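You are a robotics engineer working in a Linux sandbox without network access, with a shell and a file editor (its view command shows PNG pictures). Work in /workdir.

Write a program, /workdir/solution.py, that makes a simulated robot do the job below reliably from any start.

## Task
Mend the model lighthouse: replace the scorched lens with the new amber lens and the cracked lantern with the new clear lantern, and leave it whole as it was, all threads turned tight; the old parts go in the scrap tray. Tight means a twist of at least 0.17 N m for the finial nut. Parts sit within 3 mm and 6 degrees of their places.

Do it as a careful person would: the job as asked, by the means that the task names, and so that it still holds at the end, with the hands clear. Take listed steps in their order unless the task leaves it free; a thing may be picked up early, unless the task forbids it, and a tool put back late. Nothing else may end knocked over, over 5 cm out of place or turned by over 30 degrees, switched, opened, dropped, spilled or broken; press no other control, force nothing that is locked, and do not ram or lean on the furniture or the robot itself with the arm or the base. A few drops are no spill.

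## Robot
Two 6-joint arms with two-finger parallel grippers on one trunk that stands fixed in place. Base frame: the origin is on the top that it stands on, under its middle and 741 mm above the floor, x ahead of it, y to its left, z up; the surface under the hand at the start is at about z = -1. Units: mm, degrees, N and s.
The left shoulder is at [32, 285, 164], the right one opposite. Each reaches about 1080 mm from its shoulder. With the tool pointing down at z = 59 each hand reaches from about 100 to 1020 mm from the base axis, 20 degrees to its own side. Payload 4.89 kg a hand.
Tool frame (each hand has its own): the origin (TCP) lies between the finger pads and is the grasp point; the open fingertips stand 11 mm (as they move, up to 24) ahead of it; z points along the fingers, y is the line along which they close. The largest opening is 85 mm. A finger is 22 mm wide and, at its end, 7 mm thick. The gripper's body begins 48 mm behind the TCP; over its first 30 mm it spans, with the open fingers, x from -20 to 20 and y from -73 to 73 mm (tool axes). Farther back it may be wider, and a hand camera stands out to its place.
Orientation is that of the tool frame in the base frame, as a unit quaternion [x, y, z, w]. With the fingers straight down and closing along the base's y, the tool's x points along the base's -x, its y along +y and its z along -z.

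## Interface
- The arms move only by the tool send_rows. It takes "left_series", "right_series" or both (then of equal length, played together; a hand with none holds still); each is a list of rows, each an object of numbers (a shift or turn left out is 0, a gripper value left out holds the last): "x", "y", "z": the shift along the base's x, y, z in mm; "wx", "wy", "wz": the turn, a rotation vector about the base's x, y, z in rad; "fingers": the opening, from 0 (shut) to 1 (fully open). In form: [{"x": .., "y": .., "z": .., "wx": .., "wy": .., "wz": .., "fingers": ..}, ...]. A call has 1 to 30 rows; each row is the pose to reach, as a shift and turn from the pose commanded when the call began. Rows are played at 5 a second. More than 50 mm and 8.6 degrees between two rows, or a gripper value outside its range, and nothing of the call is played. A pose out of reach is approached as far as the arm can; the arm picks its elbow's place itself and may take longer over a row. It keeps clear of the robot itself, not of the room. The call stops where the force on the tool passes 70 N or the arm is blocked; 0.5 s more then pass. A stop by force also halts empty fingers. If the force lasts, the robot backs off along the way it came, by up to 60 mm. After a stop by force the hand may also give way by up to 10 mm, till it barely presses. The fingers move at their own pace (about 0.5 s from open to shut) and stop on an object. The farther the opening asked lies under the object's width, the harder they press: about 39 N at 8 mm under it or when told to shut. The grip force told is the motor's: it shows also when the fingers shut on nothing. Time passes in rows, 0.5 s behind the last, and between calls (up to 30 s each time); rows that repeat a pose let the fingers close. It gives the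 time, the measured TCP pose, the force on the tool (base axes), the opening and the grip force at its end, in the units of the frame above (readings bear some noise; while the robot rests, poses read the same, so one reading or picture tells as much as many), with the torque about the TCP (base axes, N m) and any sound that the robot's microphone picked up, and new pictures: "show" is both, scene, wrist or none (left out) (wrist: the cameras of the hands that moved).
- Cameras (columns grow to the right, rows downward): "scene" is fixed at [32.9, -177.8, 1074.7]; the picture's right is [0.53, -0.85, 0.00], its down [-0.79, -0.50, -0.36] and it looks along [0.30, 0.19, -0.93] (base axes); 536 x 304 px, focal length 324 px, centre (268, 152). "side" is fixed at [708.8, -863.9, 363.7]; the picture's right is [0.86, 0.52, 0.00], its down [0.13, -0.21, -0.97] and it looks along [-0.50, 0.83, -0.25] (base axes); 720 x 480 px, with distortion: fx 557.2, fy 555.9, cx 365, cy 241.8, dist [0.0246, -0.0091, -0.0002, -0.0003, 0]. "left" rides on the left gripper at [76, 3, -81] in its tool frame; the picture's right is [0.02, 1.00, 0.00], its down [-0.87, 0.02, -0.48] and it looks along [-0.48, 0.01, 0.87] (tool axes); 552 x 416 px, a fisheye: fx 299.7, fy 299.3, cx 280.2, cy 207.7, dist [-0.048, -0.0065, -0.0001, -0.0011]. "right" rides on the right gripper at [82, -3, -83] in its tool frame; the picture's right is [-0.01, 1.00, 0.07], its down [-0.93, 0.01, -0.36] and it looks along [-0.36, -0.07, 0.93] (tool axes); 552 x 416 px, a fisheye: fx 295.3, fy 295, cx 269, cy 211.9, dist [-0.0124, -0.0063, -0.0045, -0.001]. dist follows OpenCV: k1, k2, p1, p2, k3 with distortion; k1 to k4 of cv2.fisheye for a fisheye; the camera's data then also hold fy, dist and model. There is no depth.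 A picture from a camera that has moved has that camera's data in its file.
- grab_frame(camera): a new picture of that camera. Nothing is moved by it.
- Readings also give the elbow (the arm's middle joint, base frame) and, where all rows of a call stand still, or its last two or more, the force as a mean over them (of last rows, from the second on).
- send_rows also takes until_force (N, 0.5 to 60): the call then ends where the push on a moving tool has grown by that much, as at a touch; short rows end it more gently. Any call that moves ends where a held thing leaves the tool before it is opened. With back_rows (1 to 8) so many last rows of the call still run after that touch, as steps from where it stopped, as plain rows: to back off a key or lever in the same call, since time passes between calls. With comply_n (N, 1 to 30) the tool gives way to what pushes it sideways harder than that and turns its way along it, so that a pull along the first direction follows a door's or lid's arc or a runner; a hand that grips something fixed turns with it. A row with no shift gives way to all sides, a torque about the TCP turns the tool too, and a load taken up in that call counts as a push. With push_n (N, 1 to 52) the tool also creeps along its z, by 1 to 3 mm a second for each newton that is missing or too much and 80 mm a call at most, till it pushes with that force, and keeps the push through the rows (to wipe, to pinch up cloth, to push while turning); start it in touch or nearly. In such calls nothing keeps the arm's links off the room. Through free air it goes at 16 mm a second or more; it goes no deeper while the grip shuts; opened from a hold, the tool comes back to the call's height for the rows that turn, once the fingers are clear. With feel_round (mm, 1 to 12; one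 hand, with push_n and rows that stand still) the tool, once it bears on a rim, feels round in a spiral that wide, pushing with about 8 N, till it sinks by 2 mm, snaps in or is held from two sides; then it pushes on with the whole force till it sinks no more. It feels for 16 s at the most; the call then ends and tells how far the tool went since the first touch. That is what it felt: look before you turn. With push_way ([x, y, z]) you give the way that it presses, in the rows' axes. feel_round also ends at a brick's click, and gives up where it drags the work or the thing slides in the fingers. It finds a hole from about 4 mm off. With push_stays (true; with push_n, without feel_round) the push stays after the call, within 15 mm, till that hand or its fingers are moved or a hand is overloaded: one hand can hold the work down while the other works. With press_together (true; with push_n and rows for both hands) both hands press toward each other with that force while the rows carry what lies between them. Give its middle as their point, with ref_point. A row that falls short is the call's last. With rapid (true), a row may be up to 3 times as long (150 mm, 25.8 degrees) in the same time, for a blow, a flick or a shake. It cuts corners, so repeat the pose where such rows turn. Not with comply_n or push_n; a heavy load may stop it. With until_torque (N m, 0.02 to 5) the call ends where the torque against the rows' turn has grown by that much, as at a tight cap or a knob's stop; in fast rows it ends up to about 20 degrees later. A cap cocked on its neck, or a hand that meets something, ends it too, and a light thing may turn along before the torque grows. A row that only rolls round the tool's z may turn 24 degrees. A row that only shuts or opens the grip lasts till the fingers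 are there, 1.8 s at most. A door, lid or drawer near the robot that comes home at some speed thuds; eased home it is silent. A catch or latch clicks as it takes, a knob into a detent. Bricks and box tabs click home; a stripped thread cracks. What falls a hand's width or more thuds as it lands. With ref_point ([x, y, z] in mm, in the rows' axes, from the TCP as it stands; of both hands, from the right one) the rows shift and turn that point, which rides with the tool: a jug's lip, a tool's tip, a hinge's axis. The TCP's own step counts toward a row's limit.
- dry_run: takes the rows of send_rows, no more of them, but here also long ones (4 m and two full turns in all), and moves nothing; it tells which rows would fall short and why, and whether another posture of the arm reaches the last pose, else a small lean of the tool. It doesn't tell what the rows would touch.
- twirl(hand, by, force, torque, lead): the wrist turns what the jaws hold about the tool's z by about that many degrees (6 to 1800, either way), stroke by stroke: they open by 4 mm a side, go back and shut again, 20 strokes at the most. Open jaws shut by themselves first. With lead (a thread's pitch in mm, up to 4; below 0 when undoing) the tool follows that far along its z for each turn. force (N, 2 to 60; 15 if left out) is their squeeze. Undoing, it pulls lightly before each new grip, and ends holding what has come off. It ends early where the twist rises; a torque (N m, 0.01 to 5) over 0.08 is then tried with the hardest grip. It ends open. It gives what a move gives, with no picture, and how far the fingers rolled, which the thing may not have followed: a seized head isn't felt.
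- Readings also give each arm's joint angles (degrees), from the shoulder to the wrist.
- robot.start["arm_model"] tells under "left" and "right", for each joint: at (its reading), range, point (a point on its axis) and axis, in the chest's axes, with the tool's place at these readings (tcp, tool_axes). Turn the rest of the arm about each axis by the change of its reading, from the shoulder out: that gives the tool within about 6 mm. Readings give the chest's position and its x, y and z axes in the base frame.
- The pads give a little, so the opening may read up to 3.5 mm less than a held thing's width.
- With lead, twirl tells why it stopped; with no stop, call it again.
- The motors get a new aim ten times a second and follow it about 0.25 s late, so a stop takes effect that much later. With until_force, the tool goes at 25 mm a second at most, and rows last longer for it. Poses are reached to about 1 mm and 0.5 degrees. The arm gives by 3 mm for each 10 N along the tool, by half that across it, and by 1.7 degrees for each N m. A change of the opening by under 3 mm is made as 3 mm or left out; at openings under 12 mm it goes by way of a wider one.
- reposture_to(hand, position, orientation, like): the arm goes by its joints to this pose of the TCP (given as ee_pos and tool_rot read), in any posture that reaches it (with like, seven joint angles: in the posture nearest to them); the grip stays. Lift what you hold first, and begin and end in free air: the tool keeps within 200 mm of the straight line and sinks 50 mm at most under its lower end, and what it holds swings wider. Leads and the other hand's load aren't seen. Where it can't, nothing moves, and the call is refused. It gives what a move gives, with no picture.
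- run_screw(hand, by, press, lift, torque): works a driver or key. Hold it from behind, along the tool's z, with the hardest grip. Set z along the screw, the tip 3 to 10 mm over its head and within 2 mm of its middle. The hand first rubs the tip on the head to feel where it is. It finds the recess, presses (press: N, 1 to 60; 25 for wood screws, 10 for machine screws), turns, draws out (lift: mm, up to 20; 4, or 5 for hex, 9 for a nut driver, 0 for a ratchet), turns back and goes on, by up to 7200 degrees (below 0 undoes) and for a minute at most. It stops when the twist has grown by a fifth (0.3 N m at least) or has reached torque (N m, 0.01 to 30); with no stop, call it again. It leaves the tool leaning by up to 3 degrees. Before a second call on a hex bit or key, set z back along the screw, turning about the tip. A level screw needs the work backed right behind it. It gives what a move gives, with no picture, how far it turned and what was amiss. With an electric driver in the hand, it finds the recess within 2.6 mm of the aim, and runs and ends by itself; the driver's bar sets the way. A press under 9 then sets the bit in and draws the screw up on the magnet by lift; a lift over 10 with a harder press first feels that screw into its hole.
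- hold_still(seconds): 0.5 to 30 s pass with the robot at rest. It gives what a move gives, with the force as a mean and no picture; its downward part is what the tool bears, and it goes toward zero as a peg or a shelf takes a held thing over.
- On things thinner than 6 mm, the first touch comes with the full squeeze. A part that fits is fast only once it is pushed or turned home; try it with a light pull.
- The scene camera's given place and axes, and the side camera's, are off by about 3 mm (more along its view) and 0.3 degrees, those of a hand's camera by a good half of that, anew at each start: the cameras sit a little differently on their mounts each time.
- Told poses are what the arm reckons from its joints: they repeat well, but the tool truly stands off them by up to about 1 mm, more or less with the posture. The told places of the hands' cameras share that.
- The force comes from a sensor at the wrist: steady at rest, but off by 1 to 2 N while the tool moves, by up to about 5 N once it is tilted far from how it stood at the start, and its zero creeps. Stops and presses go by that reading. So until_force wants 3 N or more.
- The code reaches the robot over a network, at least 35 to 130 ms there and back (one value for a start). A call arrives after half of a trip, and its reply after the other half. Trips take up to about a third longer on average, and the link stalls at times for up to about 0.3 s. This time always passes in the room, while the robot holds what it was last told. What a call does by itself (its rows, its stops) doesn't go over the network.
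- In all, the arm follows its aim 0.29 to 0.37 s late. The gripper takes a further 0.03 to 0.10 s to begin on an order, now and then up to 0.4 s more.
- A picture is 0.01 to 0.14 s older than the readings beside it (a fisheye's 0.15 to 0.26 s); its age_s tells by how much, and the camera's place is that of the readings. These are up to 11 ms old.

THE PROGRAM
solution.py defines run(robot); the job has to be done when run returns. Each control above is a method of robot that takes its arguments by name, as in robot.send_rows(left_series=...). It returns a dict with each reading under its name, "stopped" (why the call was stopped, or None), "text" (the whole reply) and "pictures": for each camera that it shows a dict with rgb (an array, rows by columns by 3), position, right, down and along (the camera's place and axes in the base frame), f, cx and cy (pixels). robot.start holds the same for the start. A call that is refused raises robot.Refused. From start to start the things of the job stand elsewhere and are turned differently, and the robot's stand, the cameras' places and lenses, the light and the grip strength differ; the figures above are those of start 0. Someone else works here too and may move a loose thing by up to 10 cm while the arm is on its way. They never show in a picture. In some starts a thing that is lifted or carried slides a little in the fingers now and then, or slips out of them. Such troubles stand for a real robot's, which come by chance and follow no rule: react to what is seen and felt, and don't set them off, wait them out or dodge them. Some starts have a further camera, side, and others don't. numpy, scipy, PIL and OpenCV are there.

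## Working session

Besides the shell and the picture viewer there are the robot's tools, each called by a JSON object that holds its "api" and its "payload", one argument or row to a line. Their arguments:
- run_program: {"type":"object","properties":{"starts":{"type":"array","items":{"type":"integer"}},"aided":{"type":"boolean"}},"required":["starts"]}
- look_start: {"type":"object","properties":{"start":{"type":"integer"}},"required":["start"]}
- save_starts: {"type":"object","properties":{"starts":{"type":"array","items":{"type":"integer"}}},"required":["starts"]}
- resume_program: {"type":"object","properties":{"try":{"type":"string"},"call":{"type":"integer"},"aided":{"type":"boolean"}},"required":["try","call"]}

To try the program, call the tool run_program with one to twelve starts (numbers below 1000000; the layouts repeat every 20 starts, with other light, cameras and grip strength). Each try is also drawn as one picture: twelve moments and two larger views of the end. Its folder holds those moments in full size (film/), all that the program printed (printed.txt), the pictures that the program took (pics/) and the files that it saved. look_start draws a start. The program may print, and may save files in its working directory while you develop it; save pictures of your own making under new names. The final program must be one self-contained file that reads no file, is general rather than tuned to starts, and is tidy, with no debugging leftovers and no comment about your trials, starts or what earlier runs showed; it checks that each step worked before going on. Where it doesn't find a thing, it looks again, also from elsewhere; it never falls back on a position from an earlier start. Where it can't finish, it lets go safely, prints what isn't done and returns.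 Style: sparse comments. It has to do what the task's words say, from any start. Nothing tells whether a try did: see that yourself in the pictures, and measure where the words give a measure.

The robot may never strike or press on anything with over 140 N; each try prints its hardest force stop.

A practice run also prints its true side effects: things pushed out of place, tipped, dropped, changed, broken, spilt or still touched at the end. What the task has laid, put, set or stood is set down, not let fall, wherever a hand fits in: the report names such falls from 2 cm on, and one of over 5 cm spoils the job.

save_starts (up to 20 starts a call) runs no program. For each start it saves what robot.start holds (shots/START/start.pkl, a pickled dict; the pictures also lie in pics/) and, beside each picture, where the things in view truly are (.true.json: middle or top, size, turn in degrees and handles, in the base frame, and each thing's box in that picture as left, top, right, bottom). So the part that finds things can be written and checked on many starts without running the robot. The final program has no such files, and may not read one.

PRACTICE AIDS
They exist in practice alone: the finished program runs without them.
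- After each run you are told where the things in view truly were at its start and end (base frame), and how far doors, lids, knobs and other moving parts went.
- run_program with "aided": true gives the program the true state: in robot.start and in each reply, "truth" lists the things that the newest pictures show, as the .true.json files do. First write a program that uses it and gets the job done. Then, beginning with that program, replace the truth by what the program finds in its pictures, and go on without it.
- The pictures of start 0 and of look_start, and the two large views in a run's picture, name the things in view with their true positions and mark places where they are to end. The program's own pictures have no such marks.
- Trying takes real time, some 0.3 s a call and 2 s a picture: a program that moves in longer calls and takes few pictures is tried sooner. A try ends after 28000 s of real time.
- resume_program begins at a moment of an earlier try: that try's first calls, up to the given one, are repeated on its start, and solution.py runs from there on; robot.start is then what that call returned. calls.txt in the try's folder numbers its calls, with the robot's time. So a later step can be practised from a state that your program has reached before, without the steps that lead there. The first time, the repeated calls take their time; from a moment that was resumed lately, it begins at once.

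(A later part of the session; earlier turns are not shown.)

```bash
cd /workdir && ls && wc -l src/* && cat src/i_job.py
```

```text
base.py
c1.py
cam.py
crops.py
dv.py
e1.py
e10.py
e2.py
e3.py
e4.py
e5.py
e6.py
e7.py
e8.py
e9.py
ed.py
elev.py
harness.py
lg.sh
lint.py
mk.sh
mont.py
pecks.py
pics
probe_head.py
runs
shots
solution.py
src
src_v1
src_v2
start0
summ.py
t1.py
t10.py
t11.py
t12.pkl
t12.py
t13.py
t14.py
t15.py
t16.py
t2.py
t3.py
t4.py
t5.py
t6.py
t7.py
t8.py
t9.py
tw.py
v
x1.py
x_drops.py
x_dry.py
x_force.py
x_help.py
x_on.py
x_stuck.py
yaws.py
   60 src/a_head.py
  271 src/b_vision.py
   15 src/c_shapes.py
   90 src/d_cues.py
  195 src/e_arm.py
  217 src/f_bench.py
  187 src/g_finder.py
  281 src/h_handler.py
  295 src/i_job.py
 1611 total
class Job(Handler):
    THREAD_PITCH = 1.0
    SNUG, TIGHT, WELL_TIGHT = 0.07, 0.19, 0.27
    DRAG_PER_NEWTON = 0.001

    def __init__(self, robot):
        super().__init__(robot)
        self.mishaps = (Trouble, robot.Refused)
        self.steadying = False

    def steady_tower(self):
        """Takes the tower by its gallery with the other hand, from the side."""
        bench, helper = self.bench, self.other_arm
        self.withdraw()
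        self.arm.stand_by()
        self.steadying = True
        helper.stand_by()
        grips = [Pose(bench.gallery.point(7) - 7 * pointing(yaw, 60).apply(UP), yaw, 60, 85)
                 for yaw in heading_of(bench.gallery.foot - helper.base) - helper.side * np.arange(15, 80, 15)]
        for grip in sorted(grips, key=lambda grip: bench.in_the_way(grip, helper.wrist(grip))):
            short = grip.tcp - 65 * grip.rotation.apply(UP)
            way = [(at_height(short, 330), pointing(k * grip.yaw, k * grip.pitch)) for k in (0.3, 0.6, 1)]
            if helper.reaches(way + [(short, grip.rotation), (grip.tcp, grip.rotation)]):
                helper.go(at_height(short, 330), grip.yaw, grip.pitch, grip.width)
                helper.go(short, grip.yaw, grip.pitch)
                helper.go(grip.tcp, grip.yaw, grip.pitch, **GENTLY)
                helper.settle(grip.tcp, grip.rotation, 1.0)
                helper.fingers(2 * GALLERY.radius * bench.gallery.scale - 6)
                if helper.squeeze < 8:
                    raise Trouble("the other hand missed the tower")
                return
        raise Trouble("the other hand does not reach the tower")

    def leave_tower(self):
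        helper = self.other_arm
        self.arm.stand_by()
        helper.fingers(85)
        helper.shift(-65 * helper.rotation.apply(UP), step=10)
        helper.retire()
        self.steadying = False

    def see_nut(self):
        """Brings the open hand over the tower; gives the view and how far the nut stands over its seat."""
        bench = self.bench
        view = self.find_tower(60, opening=bench.width(bench.nut) + 16)
        seated = bench.seated(bench.nut)
        body = fit_height(seated, [view], (0, 3, 6))
        if body.match < 0.42:
            bench.lose(bench.nut)
            raise Trouble("the nut is not on the rod")
        return view, max(body.foot[2] - seated.foot[2], 0)

    def nut_grip_point(self, rise):
        return self.grip_point(self.bench.nut, self.bench.seated(self.bench.nut).foot + np.clip(rise, 0, 7) * UP)

    def gripped_nut(self):
        return Body(NUT, self.arm.tcp - self.grip_point(self.bench.nut, 0), self.bench.gallery.scale)

    def reach_for_nut(self):
        view, rise = self.see_nut()
        self.lower_round(self.bench.nut, self.nut_grip_point(rise))
        if not self.spot_tower([view, self.look()], 3):
            raise Trouble("the lighthouse has moved")
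        return rise

    def grip_nut(self, rise, way):
        """Takes the nut anew, with the wrist wound back for a stroke one way (1 tightens); gives push and twist."""
        arm, nut = self.arm, self.bench.nut
        if arm.squeeze > 8:
            self.let_go(self.load if self.held else self.gripped_nut())
        self.held = None
        tcp = self.nut_grip_point(rise)
        if abs(arm.angles[1]) > 1 or apart(arm.tcp, tcp) > 3:
            arm.go(tcp)
        arm.roll(self.stroke_left(-way), rise=tcp[2] - arm.tcp[2])
        if abs(arm.tcp[2] - tcp[2]) > 1.5:
            arm.go(tcp)
        arm.settle(tcp, pointing(arm.yaw), 0.7)
        unloaded = arm.push, arm.twist
        self.shut_on(nut, self.bench.width(nut))
        return unloaded

    def stroke_left(self, way):
        return self.arm.yaw - self.arm.middle_yaw(self.arm.tcp) + way * Arm.WRIST_RANGE

    def spin(self, way, slack):
        """Runs the nut along its thread for one stroke; gives how far it should have risen and whether it bound."""
        arm, begun = self.arm, self.arm.yaw
        bound = arm.roll(self.stroke_left(way), step=12 if way > 0 else 18, push_n=10, until_torque=self.SNUG)
        return (arm.yaw - begun) / 360 * self.THREAD_PITCH, bound or way * (arm.twist - slack) > self.SNUG

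    def wrench(self, rise, way, enough):
        """Turns the nut in small steps, bearing down unless the tower is held; gives the twists felt."""
        arm, twists = self.arm, []
        unloaded, slack = self.grip_nut(rise, way)
        push = 2 if self.steadying else np.clip(0.45 * arm.squeeze, 15, 30)
        arm.press(unloaded + push)
        for _ in range(20 if self.steadying else 10):
            arm.roll(way * (3 if way > 0 and twists and twists[-1] > 0.2 else 5))
            twists.append(way * (arm.twist - slack) - self.DRAG_PER_NEWTON * push)
            slipping = len(twists) > 4 and way * (twists[-1] - max(twists[:-3])) < 0.02
            if enough(twists) or slipping and not self.steadying:
                break
        arm.press(unloaded + 2)
        return twists

    def wrench_steadied(self, way, enough):
        self.steady_tower()
        twists = self.wrench(self.reach_for_nut(), way, enough)
        self.withdraw()
        return twists

    def loosen(self, rise):
        def loose(twists):
            return len(twists) > 2 and max(twists[-2:]) < 0.05

        if self.wrench(rise, -1, loose)[-1] > self.SNUG:
            if self.wrench_steadied(-1, loose)[-1] > self.SNUG:
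                raise Trouble("the nut does not come loose")
            self.reach_for_nut()

    def tighten(self, rise):
        """Tells whether the nut has come to its seat."""
        def tight(twists):
            return twists[-1] > self.WELL_TIGHT

        twists = self.wrench(rise, 1, tight)
        if np.mean(twists[-2:]) < self.SNUG:
            return False
        if not tight(twists) and max(twists + self.wrench_steadied(1, tight)) < self.TIGHT:
            raise Trouble("the nut does not get tight")
        return True

    def comes_free(self, unloaded):
        """Tries the nut with a light pull."""
        self.arm.press(unloaded)
        start = self.arm.tcp[2]
        for _ in range(8):
            if self.arm.push < unloaded - 1.5:
                return False
            if self.arm.tcp[2] > start + 3:
                return True
            self.arm.shift(1.0 * UP)
        return False

    def unscrew(self):
        arm, nut = self.arm, self.bench.nut
        rise = self.reach_for_nut()
        self.loosen(rise)
        for _ in range(18):
            unloaded, slack = self.grip_nut(rise, -1)
            risen, bound = self.spin(-1, slack)
            rise += risen
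            if bound and rise < 2:
                self.loosen(rise)
            if rise > 5 and self.comes_free(unloaded):
                self.lift_off(nut, fit_height(self.gripped_nut(), [arm.look()]))
                return
        raise Trouble("the nut does not come off")

    def screw_on(self):
        bench = self.bench
        rise = (self.load.foot - bench.seated(bench.nut).foot)[2] if self.held else self.reach_for_nut()
        for _ in range(18):
            risen, bound = self.spin(1, self.grip_nut(rise, 1)[1])
            rise += risen
            if bound and self.tighten(rise):
                return
        raise Trouble("the nut does not come to its seat")

    def take(self, part):
        """Gets a part into the hand: upright, unless it is scrap."""
        bench = self.bench
        if self.held is part:
            return
        if part in bench.stack:
            return self.unscrew() if part is bench.nut else self.take_off(part)
        for _ in range(7):
            if self.pick_up(part) or bench.is_scrap(part):
                return
            self.set_aside()
        raise Trouble(f"the {part.name} will not stand upright")

    def reaches_scrap(self, arm):
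        return apart(arm.base, self.bench.scrap.centre) > Arm.NEAREST - 5

    def park(self, part):
        self.employ(self.reaches_scrap)
        self.take(part)
        self.set_aside()

    def see_scrap_tray(self):
        bench = self.bench
        self.travel(at_height(bench.scrap.centre, bench.table + 240))
        if not bench.spot_scrap_tray([self.look()]) and not bench.spot_scrap_tray(list(islice(self.lookouts(), 3))):
            raise Trouble("the scrap tray is not to be seen")

    def discard(self, part):
        self.employ(self.reaches_scrap)
        self.take(part)
        self.see_scrap_tray()
        self.set_down(self.bench.scrap_spots(part, self.arm))

    def install(self, part):
        bench = self.bench
        self.take(part)
        self.put_on_rod(bench.lens.seat if part is bench.lantern else GALLERY.height, part.seat + 2.8)
        self.release()
        bench.stack.append(part)
        self.arm.shift(UP * (bench.gallery.point(GALLERY.height + 40) - self.arm.tcp)[2])
        if not self.recognise(part, bench.seated(part), [self.look()], 3):
            raise Trouble(f"the {part.name} does not sit in its place")

    def fasten(self, nut):
        if nut not in self.bench.stack:
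            self.take(nut)
            self.put_on_rod(GALLERY.height, GALLERY.height - 3)
            self.bench.stack.append(nut)
        self.screw_on()
        self.withdraw()
        if self.see_nut()[1] > 2.5:
            self.park(nut)
            raise Trouble("the nut is stuck above its seat")

    def check_scrap(self, part):
        views = islice(self.lookouts(), 3)
        if not part.body or all(slide(part.body, [view], 8).match < 0.3 for view in views):
            self.employ(self.reaches_scrap)
            self.see_scrap_tray()
            self.find(part)
        if self.bench.scrap.margin(part.body.middle) < 10:
            self.discard(part)

    def withdraw(self):
        """Takes the hands clear, with nothing in them but a part that is being carried."""
        arm = self.arm
        arm.rest()
        if self.held and not self.holding():
            self.held.body = self.held = None
        if not self.held and arm.squeeze > 8:
            self.let_go(self.gripped_nut())
        arm.shift(UP * max(250 - arm.tcp[2], 0), step=10)
        if self.steadying:
            self.leave_tower()

    def recover(self):
        """Empties the hand after a mishap and sees whether a lost part has dropped onto the rod."""
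        bench, part = self.bench, self.held
        self.withdraw()
        if self.held:
            self.set_aside()
        elif part and apart(self.arm.tcp, bench.gallery.foot) < 100:
            self.travel(bench.gallery.point(GALLERY.height + 60), opening=bench.width(part) + 16)
            views = [self.look()]
            seen = [self.recognise(part, bench.seated(part).moved(z * UP), views, 4) for z in (0, 6)]
            if any(body and body.match > 0.55 for body in seen):
                bench.stack.append(part)

    def attempt(self, step, *parts, tries=8):
        """Does a step, anew after each mishap; gives the last mishap if it never worked."""
        mishap = None
        for _ in range(tries):
            try:
                if mishap:
                    self.recover()
                return step(*parts)
            except self.mishaps as error:
                mishap = error
        return mishap

    def steps(self):
        bench = self.bench
        return [("find the lighthouse and the trays", self.survey),
                ("take off the finial nut", self.park, bench.nut),
                ("take off the roof", self.park, bench.roof),
                ("put the cracked lantern in the scrap tray", self.discard, bench.old_lantern),
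                ("put the scorched lens in the scrap tray", self.discard, bench.old_lens),
                ("fit the amber lens", self.install, bench.lens),
                ("fit the clear lantern", self.install, bench.lantern),
                ("put the roof back", self.install, bench.roof),
                ("screw the finial nut tight", self.fasten, bench.nut),
                ("check that the cracked lantern is in the tray", self.check_scrap, bench.old_lantern),
                ("check that the scorched lens is in the tray", self.check_scrap, bench.old_lens)]


def run(robot):
    job = Job(robot)
    steps = job.steps()
    for index, (_, *step) in enumerate(steps):
        mishap = job.attempt(*step)
        if mishap:
            job.attempt(job.recover, tries=3)
            print(f"Stopped: {mishap}. Not done: {'; '.join(name for name, *_ in steps[index:])}.")
            return
    print("The lighthouse is mended.")
```

```bash
cd /workdir && cat src/a_head.py src/e_arm.py; cat mk.sh ed.py lg.sh
```

```text
"""Mends the model lighthouse: swaps its lens and lantern and tightens the finial nut."""
from dataclasses import dataclass, replace
from functools import cached_property
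from itertools import chain, islice, product

import cv2
import numpy as np
from scipy import ndimage
from scipy.spatial.transform import Rotation

UP = np.array([0.0, 0.0, 1.0])
LEVEL = Rotation.identity()
TOOL_DOWN = Rotation.from_quat([0, 1, 0, 0])
GENTLY = {"step": 5, "until_force": 6}
CELL = 4.0
CELLS = np.mgrid[40:720:CELL, -640:640:CELL, 0:1].transpose(1, 2, 3, 0)[:, :, 0]


def unit(v):
    return v / (np.linalg.norm(v, axis=-1, keepdims=True) + 1e-9)


def turn(axis, degrees):
    return Rotation.from_rotvec(np.radians(degrees) * np.asarray(axis, float))


def leaning(heading, tilt):
    return turn(UP, heading) * turn([0, 1, 0], tilt)


def pointing(yaw, pitch=0.0):
    """The tool pointing down, turned by yaw and leaned by pitch toward its camera."""
    return leaning(yaw, -pitch) * TOOL_DOWN


def at_height(point, z):
    return np.array([point[0], point[1], z], float)


def apart(a, b):
    return np.linalg.norm(np.asarray(a)[..., :2] - np.asarray(b)[..., :2], axis=-1)


def heading_of(v):
    return np.degrees(np.arctan2(v[1], v[0]))


def ramp(x, low, high):
    return np.clip((x - low) / (high - low), 0, 1)


def wrapped(angle, period=360):
    return (angle + period / 2) % period - period / 2


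def tip_reach(opening):
    """How far the fingertips stand ahead of the TCP."""
    return np.sqrt(57.15 ** 2 - (opening / 2 - 5.5) ** 2) - 32.65


class Trouble(Exception):
    """A step did not work."""


@dataclass(frozen=True, eq=False)
class Pose:
    """A pose of the hand, with the width it grips, how much speaks against it and the pose to follow."""

    tcp: np.ndarray
    yaw: float
    pitch: float
    width: float
    cost: float = 0.0
    then: "Pose" = None

    @property
    def rotation(self):
        return pointing(self.yaw, self.pitch)

    @property
    def outline(self):
        """Points on the opened fingers, the gripper's body and the camera."""
        half, tip = self.width / 2 + 7, tip_reach(self.width + 14)
        hand = [(x, y, z) for x in (-11, 0, 11) for y, z in ((half, tip), (half + 8, tip), (half + 16, tip - 25))]
        hand += [(x, y, z) for x in (-20, 20) for y, z in ((max(half + 30, 64), tip - 55), (74, -70))]
        hand += [(-40, 0, -80), (-35, 25, -80), (60, 25, -60), (85, 0, -60), (110, 25, -60)]
        return self.tcp + self.rotation.apply(np.vstack([hand, np.multiply(hand, [1, -1, 1])]))


class Arm:
    WRIST_RANGE, NEAREST = 168, 272

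    def __init__(self, robot, name):
        self.robot, self.name, self.reading = robot, name, robot.start
        self.side = 1 if name == "left" else -1
        self.base = np.add(robot.start["chest position"], robot.start["arm_model"][name]["point"][0])
        self.mount = np.zeros(6)
        self.ground = None
        self.calibrated = self.resting = False

    def read(self, what):
        return np.array(self.reading[f"{self.name}_{what}"], float)

    @property
    def tcp(self):
        return self.read("ee_pos")

    @property
    def rotation(self):
        return Rotation.from_quat(self.read("tool_rot"))

    @property
    def opening(self):
        return float(self.read("width"))

    @property
    def squeeze(self):
        return float(self.read("grip_force"))

    @property
    def push(self):
        return self.read("ft_force")[2]

    @property
    def twist(self):
        return self.read("torque")[2]

    @property
    def angles(self):
        """Yaw (unwrapped by the joints), pitch and roll of the tool."""
        joints = self.read("joint angles")
        rough = self.side * (joints[6] - joints[0])
        yaw, roll, pitch = (self.rotation * TOOL_DOWN.inv()).as_euler("ZXY", degrees=True)
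        return np.array([rough + wrapped(yaw - rough), -pitch, roll])

    @property
    def yaw(self):
        return self.angles[0]

    def middle_yaw(self, point):
        """The yaw at a point with the last joint in the middle of its range."""
        x, y = (point - self.base)[:2]
        return np.degrees(np.arctan2(y, x) + self.side * np.arcsin(min(134 / np.hypot(x, y), 1)))

    def nearest_yaw(self, point, yaw, spare=0):
        middle, span = self.middle_yaw(point), self.WRIST_RANGE - spare
        return np.clip(yaw, middle - span, middle + span)

    def yaws(self, point, step=10, through=None):
        middle = self.middle_yaw(point)
        yaws = (middle if through is None else through) + np.arange(-720, 720, step)
        return yaws[np.abs(yaws - middle) < self.WRIST_RANGE - 2]

    def wrist(self, pose):
        """Points along the wrist and the end of the forearm."""
        along = pose.rotation.apply(UP)
        third = pose.tcp - 242 * along
        out, left, _ = turn(UP, self.middle_yaw(third)).as_matrix().T
        second = third - 100 * unit(np.cross(along, left))
        first = second + 127 * self.side * left
        return np.array([third + 120 * along, third + 60 * along, third, (third + second) / 2, second,
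                         (second + first) / 2, first, first - 90 * out + 60 * UP])

    def rows(self, poses, opening=None):
        rows, last = [], np.zeros(3)
        for position, rotation in poses:
            spin = (rotation * self.rotation.inv()).as_rotvec()
            last = spin - 2 * np.pi * unit(spin) if spin @ last < -1 else spin
            row = dict(zip(("x", "y", "z", "wx", "wy", "wz"), np.r_[position - self.tcp, last].tolist()))
            rows.append(row if opening is None else dict(row, fingers=min(opening / 85, 1)))
        return {f"{self.name}_series": rows}

    def send(self, poses, opening=None, **stops):
        self.reading = self.robot.send_rows(**self.rows(poses, opening), **stops)
        self.resting = False
        return bool(self.reading["stopped"])

    def rest(self):
        """Lets the arm come to rest, so that its readings and pictures agree."""
        if not self.resting:
            self.reading, self.resting = self.robot.hold_still(seconds=0.5), True

    def reaches(self, poses):
        return "would fall short" not in self.robot.dry_run(**self.rows(poses))["text"]

    def glide(self, position, yaw=None, pitch=0.0, opening=None, step=40, slack=8, **stops):
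        """Goes straight to a pose; tells whether something stopped it."""
        goal = np.array([self.yaw if yaw is None else yaw, pitch, 0])
        count = int(max(np.linalg.norm(position - self.tcp) / step, np.linalg.norm(goal - self.angles) / 8)) + 1
        for left in range(count, 0, -30):
            start, angles, poses = self.tcp, self.angles, []
            for share in np.arange(1, min(left, 30) + 1) / left:
                a = angles + share * (goal - angles)
                rotation = Rotation.from_euler("ZXY", [a[0], a[2], -a[1]], degrees=True) * TOOL_DOWN
                poses.append((start + share * (position - start), rotation))
            if self.send(poses, opening, **stops) or np.linalg.norm(self.tcp - poses[-1][0]) > slack:
                return True
        return False

    def go(self, position, yaw=None, pitch=0.0, opening=None, **manner):
        if self.glide(np.asarray(position, float), yaw, pitch, opening, **manner):
            raise Trouble(f"the {self.name} arm did not get to {np.round(position)}")

    def shift(self, by, step=20, **stops):
        """Moves without turning; tells whether something stopped it."""
        count = min(int(np.ceil(np.linalg.norm(by) / step)), 30)
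        return count > 0 and self.send([(self.tcp + by * (k + 1) / count, self.rotation) for k in range(count)], **stops)

    def settle(self, position, rotation, tolerance=0.5):
        """Takes out what is left of the error across the level."""
        self.rest()
        for gain in (1.0, 0.8, 0.6, 0.5):
            miss = (rotation * self.rotation.inv()).as_rotvec()
            if apart(position, self.tcp) < tolerance and np.degrees(np.linalg.norm(miss[:2])) < 0.4:
                break
            shift = at_height(position - self.tcp, 0)
            self.send([(self.tcp + gain * shift, Rotation.from_rotvec(gain * at_height(miss, 0)) * self.rotation)])

    def roll(self, degrees, rise=0.0, step=23, **stops):
        """Turns about the tool's axis, clockwise from above if positive."""
        count = min(int(abs(degrees) / step) + 1, 30)
        shares = np.arange(1, count + 1) / count
        return self.send([(self.tcp + s * rise * UP, self.rotation * turn(UP, s * degrees)) for s in shares], **stops)

    def fingers(self, opening):
        self.send([(self.tcp, self.rotation)], opening)
        return self.opening

    def touch_down(self, depth):
        """Sinks gently by up to depth; tells whether it met something."""
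        return self.shift(-depth * UP, step=2.0, until_force=4)

    def press(self, force):
        """Bears down on what it holds until the wrist reads this force."""
        for _ in range(4):
            if abs(self.push - force) < 1.5:
                break
            self.shift(UP * np.clip(0.4 * (self.push - force), -9, 9), step=3.0)

    def look(self, held=0.0):
        self.rest()
        picture = self.robot.grab_frame(camera=self.name)["pictures"][self.name]
        view = View(picture, (self.tcp, self.rotation, self.opening, held), self.mount, self.ground)
        self.ground = view.ground
        return view

    def stand_by(self):
        self.shift(UP * max(330 - self.tcp[2], 0), step=30)
        self.go([380, 240 * self.side, 500], 0)

    def retire(self):
        self.stand_by()
        self.go([20, 240 * self.side, 520], -60 * self.side)


#!/bin/bash
# mk.sh dev|final
cd /workdir; if [ "$1" = final ]; then cat src/*.py > solution.py; else cat src/*.py harness.py $2 > solution.py; fi; python3 -c "import solution"
def sub(f,*pairs):
    f='/workdir/'+(f if f=='harness.py' else 'src/'+f); s=open(f).read()
    for a,b in pairs:
        assert s.count(a)==1,(f,a,s.count(a))
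        s=s.replace(a,b)
    open(f,'w').write(s)
def cut(f,a,b,new):
    f='/workdir/'+(f if f=='harness.py' else 'src/'+f); s=open(f).read()
    assert s.count(a)==1,(a,s.count(a))
    i=s.index(a); j=s.index(b,i); open(f,'w').write(s[:i]+new+s[j:])
#!/bin/bash
# lg.sh RUN from to [width]
awk -v a=$2 -v b=$3 '$1>=a && $1<=b' runs/$1*/log.txt | grep -v layings | sed 's/  */ /g; s/,\[0. 0. 0. 0. 0. 0.\]\]//' | cut -d' ' -f2,4- | cut -c1-${4:-170} | head -${5:-90}
```

```bash
cd /workdir && cat src/h_handler.py src/g_finder.py
```

```text
class Handler(Finder):
    """Takes, carries and sets down the parts."""

    PECKS = [(0, 0), (0, 0), (1, 0), (-1, 0), (0, 1), (0, -1), (2, 0), (-2, 0)]

    def __init__(self, robot):
        super().__init__(robot)
        self.in_hand = self.held_width = None

    @property
    def load(self):
        """The held part as it is in the room."""
        return self.in_hand.moved(self.arm.tcp, self.arm.rotation)

    @load.setter
    def load(self, body):
        self.in_hand = body.moved(-self.arm.tcp).moved(0, self.arm.rotation.inv())

    def holding(self):
        return self.arm.squeeze > 8 and self.arm.opening > 0.4 * self.held_width

    def shut_on(self, part, width):
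        self.held_width = width
        opening = self.arm.fingers(0 if part is self.bench.nut else width - 4.5)
        if not self.holding() or not -3.5 < opening - width < 2:
            self.arm.fingers(width + 16)
            raise Trouble(f"the fingers missed the {part.name}")

    def note_load(self, part, body):
        self.held = part
        x, y, z = turn(UP, -self.arm.yaw).apply(body.axis)
        if abs(y) < 0.7:
            body = replace(body, rotation=leaning(self.arm.yaw, np.degrees(np.arctan2(x, z))))
        self.load = fit(body, [self.arm.look()], (1, 1, 0.05, 0.1, 0.3, 1))[0]

    def check_load(self):
        """Looks whether the held part has slid in the fingers."""
        views, before = [self.arm.look()], self.load
        if not self.holding():
            raise Trouble(f"the {self.held.name} has slipped out")
        now = fit(before, views, (0.5, 0.5, 0.03, 0.1, 0.3, 0), reaches=(2, 1.5, 1.5))[0]
        if now.match < np.clip(0.85 * before.match, 0.45, 0.72) or apart(now.middle, before.middle) > 0.7:
            now = fit(before, views, (2, 2, 2, 0.3, 4, 0))[0]
            if now.match < max(0.8 * before.match, 0.45):
                guesses = [slide(before.changed(np.array([0, 0, rise, 0, lean, 0])), views, 9)
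                           for rise in range(-12, 22, 3) for lean in (0, -9, 9, -18, 18, -30, 30)]
                guesses.sort(key=lambda body: -body.match)
                now = best([now] + [fit(guess, views, (3, 3, 3, 0.3, 8, 0))[0] for guess in guesses[:8]])
        self.load = now

    def layings(self, part, axis):
        """The pitches that lay down a part with this axis in the tool frame, each with what speaks against it."""
        if abs(axis[1]) > 0.7:
            ways = [(90, 0.0)]
        else:
            lean = np.degrees(np.arctan2(-axis[0], -axis[2]))
            ways = {(rest, wrapped(lean - sign * rest, 180 if part.reversible else 360))
                    for rest in part.rests for sign in (1, -1)}
        return [((0 if self.bench.is_scrap(part) else rest) + abs(pitch) / 8, pitch)
                for rest, pitch in ways if -68 < pitch < 38]

    def grip_point(self, part, foot):
        return foot + (part.grip + tip_reach(self.bench.width(part))) * UP

    def grasps(self, part, body):
        """The ways to take a part; those after which it cannot be laid down more upright cost the most."""
        arm, bench, width = self.arm, self.bench, self.bench.width(part)
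        if bench.aloft(body.middle):
            yaws = arm.yaws(body.middle, 180, heading_of(body.middle - bench.gallery.foot))
            return [self.aimed(Pose(body.middle, yaw, 0, width), part, body) for yaw in yaws]
        spacing = (180, heading_of(body.axis)) if body.lying else (10, arm.yaw)
        ways, poses = [(yaw, width) for yaw in arm.yaws(body.middle, *spacing)], []
        if abs(body.tilt - 90) < 12:
            length = part.shape.height * body.scale
            ways += [(yaw, length) for yaw in arm.yaws(body.middle, 180, heading_of(body.axis) + 90)]
        for (yaw, across), pitch in product(ways, (0, 30, -30, -60)):
            laying, _ = min(self.layings(part, pointing(yaw, pitch).inv().apply(body.axis)))
            idle = body.lying and laying > body.tilt - 15 and not bench.is_scrap(part)
            cost = (abs(pitch) + laying) / 4 + 4 * (across != width) + 10 * idle
            poses.append(self.aimed(Pose(body.middle, yaw, pitch, across, cost), part, body))
        return poses

    def aimed(self, pose, part, body):
        """The pose shifted so that its pads take the part."""
        if body.tilt < 10 and not pose.pitch:
            return replace(pose, tcp=self.grip_point(part, body.point(part.waist) - part.waist * UP))
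        floor = self.bench.gallery.point(Bench.RAIL)[2] if self.bench.aloft(body.middle) else body.bottom
        tips = body.point(part.waist) + pose.rotation.apply([2.5, 0, 9])
        tips[2] = max(tips[2], floor + 1.5 + 11 * abs(np.sin(np.radians(pose.pitch))))
        return replace(pose, tcp=tips - pose.rotation.apply(UP) * tip_reach(pose.width))

    def lower_round(self, part, tcp, pitch=0.0):
        """Lowers the open fingers round a part."""
        arm = self.arm
        arm.settle(tcp, pointing(arm.yaw, pitch), 1.0)
        if arm.shift(UP * (tcp[2] - arm.tcp[2]), step=4, until_force=5):
            arm.shift(1.5 * UP)
            if arm.tcp[2] > tcp[2] + 4:
                raise Trouble(f"the fingers met something beside the {part.name}")

    def drag_clear(self, part):
        """Pulls a part that lies hemmed in a little way into the open, by any grip that fits."""
        arm, body, place = self.arm, part.body, self.bench.floor(part.body.middle)
        sizes = body.scale * np.array([2 * part.shape.radius, part.shape.height])
        pose = self.handiest((self.aimed(Pose(place, yaw, pitch, np.hypot(*sizes) - 6, pitch / 8), part, body)
                              for yaw in arm.yaws(place) for pitch in (0, 18)), part)
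        way = max((turn(UP, heading).apply([45, 0, 0]) for heading in range(0, 360, 20)),
                  key=lambda way: self.bench.room(place + np.outer([0.3, 0.6, 1], way), part).sum())
        self.travel(pose.tcp + 120 * UP, pose.yaw, pose.pitch, pose.width + 14)
        self.lower_round(part, pose.tcp, pose.pitch)
        arm.fingers(sizes.min() - 5)
        arm.shift(way + 3 * UP, step=5, until_force=8)
        arm.fingers(pose.width + 14)
        part.body = body.moved(at_height(arm.tcp - pose.tcp, 0))
        arm.shift(50 * UP)

    def pick_up(self, part):
        """Picks up a loose part as it lies; tells whether it stands upright in a plumb hand."""
        for dragged in (False, True):
            views = self.find(part)
            pose = self.handiest(self.grasps(part, part.body), part)
            hemmed_in, aloft = self.bench.crowding(pose, part) > 14, self.bench.aloft(part.body.middle)
            if dragged or aloft or not (hemmed_in and part.body.lying):
                break
            self.drag_clear(part)
        arm = self.arm
        above = 2 * (part.body.middle[2] - part.body.bottom) - part.grip + 8
        if pose.pitch or abs(pose.yaw - arm.yaw) > 15:
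            self.travel(pose.tcp + 130 * UP, pose.yaw, pose.pitch)
        wary = hemmed_in or self.bench.near_clutter(pose)
        arm.go(pose.tcp + above * UP, pose.yaw, pose.pitch, pose.width + 14, **GENTLY if wary else {})
        for lowered in (False, True):
            views.append(self.look())
            part.body = self.recognise(part, part.body, views, 5)
            if not part.body:
                raise Trouble(f"the {part.name} has moved")
            if not lowered:
                self.lower_round(part, self.aimed(pose, part, part.body).tcp, pose.pitch)
        self.shut_on(part, pose.width)
        self.note_load(part, part.body)
        arm.go(arm.tcp + (75 if aloft else 40) * UP, pitch=pose.pitch, **GENTLY if aloft else {"step": 15})
        return part.body.tilt < 10 and not pose.pitch

    def take_off(self, part):
        arm, bench = self.arm, self.bench
        views = [self.find_tower(40, opening=bench.width(part) + 16)]
        body = self.recognise(part, bench.seated(part), views, 2)
        if not body:
            bench.lose(part)
            raise Trouble(f"the {part.name} is not on the rod")
        arm.go(self.grip_point(part, body.foot) + (part.shape.height - part.grip + 5) * UP)
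        self.lower_round(part, self.grip_point(part, body.foot))
        body = self.recognise(part, body, views + [self.look()], 2)
        if not body:
            raise Trouble("the lighthouse has moved")
        arm.settle(body.foot, pointing(arm.yaw), 0.6)
        self.shut_on(part, bench.width(part))
        self.lift_off(part, body)

    def lift_off(self, part, body):
        arm, bench = self.arm, self.bench
        self.note_load(part, body)
        start = arm.tcp
        if arm.shift(UP * (bench.gallery.point(GALLERY.height + 10) - body.foot)[2], step=5, until_force=9):
            if self.holding():
                arm.touch_down(arm.tcp[2] - start[2])
                self.release()
            self.held = None
            raise Trouble(f"the {part.name} did not come off the rod")
        bench.stack.remove(part)

    def clings(self, body, lift):
        """Whether a body has gone along with the pads, which were opened and lifted."""
        views, across = [self.arm.look()], self.arm.rotation.apply([0, 1, 0])
        seen = best(fit_height(body.moved(side * across), views) for side in (0, -6, 6))
        shift = seen.foot - body.foot
        risen = lift > 0 and body.match > 0.45 and shift[2] > 0.8 * lift
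        return seen.match > 0.45 and (risen or abs(shift @ across) > 4)

    def let_go(self, body, lift=0):
        """Opens the fingers round a body; where it clings to them, shuts them and tries again."""
        arm, width = self.arm, self.arm.opening
        for _ in range(12):
            z = arm.tcp[2]
            arm.fingers(width + 12)
            if arm.tcp[2] > z - 1.5:
                arm.shift(lift * UP)
                if not self.clings(body, lift):
                    return
                arm.shift(-lift * UP)
            arm.fingers(width - 3)
        arm.fingers(width + 12)

    def release(self):
        body = self.load
        self.let_go(body, lift=5)
        self.held.body, self.held = replace(body, scale=self.bench.gallery.scale), None

    def tcp_to_lay(self, place, yaw, pitch):
        body = self.in_hand.moved(0, pointing(yaw, pitch))
        tips = pointing(yaw, pitch).apply([[x, 0, tip_reach(self.held_width)] for x in (-11, 11)])
        return place - at_height(body.middle, min(body.bottom, *tips[:, 2]))

    def laying_pose(self, place, yaw, pitch, cost):
        """The pose that lays the held part down, with the grasp that is then to stand it up."""
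        part, body = self.held, self.in_hand.moved(0, pointing(yaw, pitch)).resting_on(place)
        pose = Pose(self.tcp_to_lay(place, yaw, pitch), yaw, pitch, self.held_width, cost)
        if not body.lying or self.bench.is_scrap(part):
            return pose
        then = self.ranked([grasp for grasp in self.grasps(part, body) if grasp.pitch >= 0], part)[0]
        return replace(pose, cost=cost + 2 * then.cost, then=then)

    def set_down(self, places):
        """Sets the held part down on the handiest of the places, as upright as the hand can."""
        part, arm = self.held, self.arm
        pose = self.handiest([self.laying_pose(place, yaw, pitch, 2 * rank + cost) for rank, place in enumerate(places)
                              for cost, pitch in self.layings(part, self.in_hand.axis)
                              for yaw in arm.yaws(place, 15)], part)
        yaw = pose.yaw
        place = pose.tcp - self.tcp_to_lay(0, yaw, pose.pitch)
        self.travel(pose.tcp + 50 * UP, yaw, pose.pitch)
        before = self.in_hand.axis
        self.check_load()
        pitch = np.clip(pose.pitch + np.degrees(np.cross(before, self.in_hand.axis)[1]), -68, 38)
        tcp = self.tcp_to_lay(place, yaw, pitch)
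        touched = arm.glide(tcp + 8 * UP, yaw, pitch, step=5, until_force=5) or arm.touch_down(20)
        if not self.holding():
            raise Trouble(f"the {part.name} has slipped out")
        if not touched or arm.tcp[2] > tcp[2] + 7:
            self.bench.bad_spots.append(place)
            raise Trouble(f"the {part.name} did not come to stand")
        self.release()
        arm.shift(45 * UP)

    def set_aside(self):
        self.set_down(self.bench.free_spots(self.arms, self.bench.gallery.foot, self.held))

    def upright_at(self, foot, yaw):
        """The TCP and pitch that stand the held part upright at a place."""
        x, _, z = self.in_hand.axis
        pitch = np.degrees(np.arctan2(-x, -z))
        pitch = pitch if abs(pitch) > 1.5 else 0.0
        return foot - pointing(yaw, pitch).apply(self.in_hand.foot), pitch

    def peck(self, yaw, offset, high, low):
        """Lowers the held part on the tower's axis between two heights; gives the height where it touched."""
        arm, gallery = self.arm, self.bench.gallery
        self.check_load()
        if self.held is not self.bench.roof and self.grip_point(self.held, self.load.foot)[2] > arm.tcp[2] + 5:
            raise Trouble(f"the {self.held.name} has slid too deep between the fingers")
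        foot = at_height(gallery.foot, min(self.load.foot[2], gallery.point(high)[2]))
        tcp, pitch = self.upright_at(foot + pointing(yaw).apply([*offset, 0]), yaw)
        if abs(pitch - arm.angles[1]) > 1 or arm.tcp[2] > tcp[2] + 2:
            arm.glide(tcp, yaw, pitch, step=4, until_force=4)
        arm.settle(tcp, pointing(yaw, pitch))
        if not arm.touch_down(self.load.foot[2] - gallery.point(low)[2]) or not self.holding():
            raise Trouble(f"the {self.held.name} did not meet the tower")
        return gallery.to_own(self.load.foot)[2]

    def put_on_rod(self, entry, deep_enough):
        """Lowers the held part over the rod, through its tight entry, until it rests deep enough."""
        part, arm, bench = self.held, self.arm, self.bench
        view = self.find_tower(self.in_hand.foot[2] + 25, back=45)
        yaw = arm.yaw
        self.check_load()
        tcp, pitch = self.upright_at(bench.gallery.point(GALLERY.height + 14), yaw)
        arm.go(tcp, yaw, pitch)
        if part is not bench.roof and not self.spot_tower([view, self.look()], 3):
            raise Trouble("the lighthouse has moved")
        # A touch beside the hole tells how far the part really is from the camera.
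        error = bench.gallery.scale * (self.peck(yaw, (0, 3.5), entry + 6, entry - 10) - entry)
        view = arm.look()
        ray = self.load.middle - view.camera()[0]
        self.load = fit(self.load.moved(-error * ray / ray[2]), [view], (1, 1, 0.03, 0.1, 0.3, 1))[0]
        for offset in self.PECKS if abs(error) < 6 else ():
            arm.shift(2.5 * UP)
            if self.peck(yaw, offset, entry + 4, part.seat - 7) < deep_enough:
                return
        raise Trouble(f"the {part.name} did not go onto the tower")


class Finder:
    """Gets about the table and finds things on it."""

    LOOKOUTS = [(310, -220, 0), (310, 0, 0), (310, 220, 0), (420, 150, 50), (300, 0, 120), (420, -150, -50)]

    def __init__(self, robot):
        self.arms = [Arm(robot, "right"), Arm(robot, "left")]
        self.bench = Bench()
        self.held = None

    @property
    def other_arm(self):
        return self.arms[self.arm is self.arms[0]]

    def look(self):
        return self.arm.look(self.held.shape.radius if self.held else 0.0)

    def travel(self, position, yaw=None, pitch=0.0, opening=None):
        """Goes to a pose, over the top of whatever stands in between."""
        arm, bench = self.arm, self.bench
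        yaw = arm.nearest_yaw(position, arm.yaw if yaw is None else yaw)
        if apart(position, arm.tcp) > 30 or abs(yaw - arm.yaw) > 20:
            path = np.linspace(arm.tcp, position, 30)
            clear = 110 if apart(path, bench.gallery.foot).min() > 160 and min(pitch, arm.angles[1]) > -15 else 240
            clear = max(clear, np.interp(bench.from_clutter(path).min(), [40, 70, 110, 130], [330, 240, 240, 0]))
            z = max(bench.table + clear, position[2])
            slack = max(8, z - bench.table - 235)
            if arm.tcp[2] < z - 5:
                arm.go(at_height(arm.tcp, z), pitch=arm.angles[1], slack=slack)
            arm.go(at_height(position, z), yaw, pitch, opening, slack=slack)
            if z < position[2] + 1:
                return
        wary = bench.near_clutter(Pose(position, yaw, pitch, 50))
        arm.go(position, yaw, pitch, opening, **GENTLY if wary else {})

    def gets_to(self, pose):
        """Whether the arm can come down to a pose."""
        arm = self.arm
        angles = np.linspace([arm.nearest_yaw(pose.tcp, arm.yaw), 0], [pose.yaw, pose.pitch], 4)
        above = [(at_height(pose.tcp, 250), pointing(*a)) for a in angles]
        return arm.reaches(above + [(pose.tcp - 3 * UP, pose.rotation)])

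    def ranked(self, poses, part):
        """The poses that leave room for the wrist, with their crowding added to their cost, the best first."""
        poses = [replace(pose, cost=pose.cost + self.bench.crowding(pose, part)) for pose in poses
                 if abs(pose.pitch) < 20 or self.bench.clears(self.arm.wrist(pose))]
        return sorted(poses, key=lambda pose: pose.cost + abs(pose.yaw - self.arm.yaw) / 60)

    def handiest(self, poses, part):
        for pose in self.ranked(poses, part)[:60]:
            if self.gets_to(pose) and (not pose.then or self.gets_to(pose.then)):
                return pose
        raise Trouble(f"there is no room for the hand with the {part.name}")

    def employ(self, able):
        """Brings an arm to work for which able holds, if need be the other one."""
        if not able(self.arm) and not self.held:
            self.arm.retire()
            self.arm = self.other_arm
            self.arm.stand_by()
            self.arm.go([310, 0, 450], 0)
            self.look()
        if not self.arm.calibrated:
            self.calibrate()

    def lookouts(self):
        for x, y, yaw in self.LOOKOUTS:
            if self.arm.tcp[2] < 330:
                self.arm.go(at_height(self.arm.tcp, 340), slack=60)
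            self.arm.go([x, -y * self.arm.side, 450], -yaw * self.arm.side, slack=60)
            yield self.look()

    def survey(self):
        self.other_arm.retire()
        bench, views = self.bench, []
        for view in self.lookouts():
            views.append(view)
            if len(views) >= 3 and bench.chart(views[-3:]):
                break
        else:
            raise Trouble("the lighthouse or the scrap tray is not to be seen")
        for part in (bench.lens, bench.lantern) if bench.spares else ():
            part.body = slide(Body(part.shape, bench.floor(bench.spares.centre), bench.gallery.scale), views[-3:], 95)

    def spot_tower(self, views, reach):
        tower = slide(self.bench.tower, views[-1:], reach)
        if tower.match > 0.22:
            tower = fit(tower, views, (3, 3, 0.2 if self.arm.calibrated else 3, 0, 0, 0))[0]
            if tower.match > 0.42:
                self.bench.tower = tower
                return True
        return False

    def find_tower(self, height, back=0.0, opening=None):
        """Brings the tool over the tower, this far above its rod and behind it, and gives the view from there."""
        arm, bench = self.arm, self.bench
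        for _ in range(4):
            top = bench.gallery.point(GALLERY.height)
            yaw = arm.nearest_yaw(top, arm.yaw, spare=15)
            self.travel(top + pointing(yaw).apply([-back, 0, -height]), yaw, opening=opening)
            view = self.look()
            if self.spot_tower([view], 14):
                if apart(bench.gallery.foot, top) < 10:
                    return view
                continue
            arm.go(at_height(arm.tcp, bench.table + 380))
            if not self.spot_tower([self.look()], 130):
                any(self.spot_tower([view], 200) for view in self.lookouts())
        raise Trouble("the lighthouse is not to be seen")

    def calibrate(self):
        """Learns how the camera sits on the hand by looking at the tower from all round."""
        arm, bench = self.arm, self.bench
        views = [self.find_tower(100, opening=85)]
        top = bench.gallery.point(GALLERY.height + 20)
        yaw = arm.yaw
        for back, rise, pitch in ((45, 35, 0), (0, 10, -22), (0, 10, 22)):
            position = top + pointing(yaw).apply([-back, 0, -rise])
            if arm.reaches([(position, pointing(yaw, pitch))]):
                arm.go(position, yaw, pitch)
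                views.append(self.look())
        arm.go(top, yaw)
        for offset in (120, 30, -60, -150):
            arm.roll(arm.yaw - arm.middle_yaw(top) - offset)
            views.append(self.look())
        arm.go(top + 80 * UP)
        views.append(self.look())
        tower, change = fit(bench.tower, views, (5, 5, 5, 0, 0, 3), (2, 2, 2, 0.2, 0.2, 0.2),
                            reaches=(12, 9, 6, 4, 3, 2, 1.5, 1.5))
        if tower.match < 0.42:
            raise Trouble("the views of the lighthouse do not agree")
        bench.tower = tower
        arm.mount, arm.calibrated = arm.mount + change, True

    def recognise(self, part, guess, views, reach):
        body = slide(guess, views[-1:], reach)
        if body.match < 0.2:
            return None
        body = self.bench.refit(body, views)
        return body if body.match > 0.42 and coloured(body, part.cue, views[-1]) else None

    def guesses(self, part):
        """Where a lost part may be: wherever it seems to show from farther off, or on the tower."""
        tried, lookouts = [], self.lookouts()
        for _ in range(2):
            seen = [body for view in islice(lookouts, 3) for body in self.bench.sightings(part, view)]
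            seen.sort(key=lambda body: -body.match - sum(b.match for b in seen if apart(b.middle, body.middle) < 14))
            enough = len(tried) + 3
            for body in seen:
                if len(tried) < enough and all(apart(body.middle, place) > 15 for place in tried):
                    tried.append(body.middle)
                    yield body
            yield self.bench.seated(part)

    def look_down_on(self, part, place, shunned_yaw=np.inf):
        """Brings the open hand over a place where a part may lie, and gives the view from there."""
        bench, width = self.bench, self.bench.width(part)
        self.employ(lambda arm: apart(arm.base, place) > Arm.NEAREST)
        tcp = place + (part.grip + tip_reach(width)) * UP
        yaws = [yaw for yaw in self.arm.yaws(tcp) if not abs(yaw - shunned_yaw) < 80]
        pose = self.handiest([Pose(tcp, yaw, 0, width) for yaw in yaws], part)
        z = max(tcp[2] + 90, bench.table + 180 * (apart(place, bench.gallery.foot) < 90))
        self.travel(at_height(tcp, z), pose.yaw, opening=width + 16)
        return self.look()

    def find(self, part):
        """Brings the open hand over a loose part and gives the views of it: two, unless it stands as it was left."""
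        bench = self.bench
        for guess in chain([part.body] if part.body else [], self.guesses(part)):
            place = at_height(guess.middle, guess.bottom) if bench.aloft(guess.middle) else bench.floor(guess.middle)
            try:
                views = [self.look_down_on(part, place)]
                body = bench.likeliest(part, place, views)
                if body.match > 0.35 and (guess is not part.body or body.tilt > 1):
                    views.append(self.look_down_on(part, at_height(body.middle, place[2]), self.arm.yaw))
                    body = bench.likeliest(part, place, views)
            except Trouble:
                continue
            clear = body.match > (0.47 if body.tilt < 1 else 0.53)
            if clear and bench.vacant(body.middle, part) and any(coloured(body, part.cue, view) for view in views):
                part.body = body
                return views
        part.body = None
        raise Trouble(f"the {part.name} is not to be found")
```

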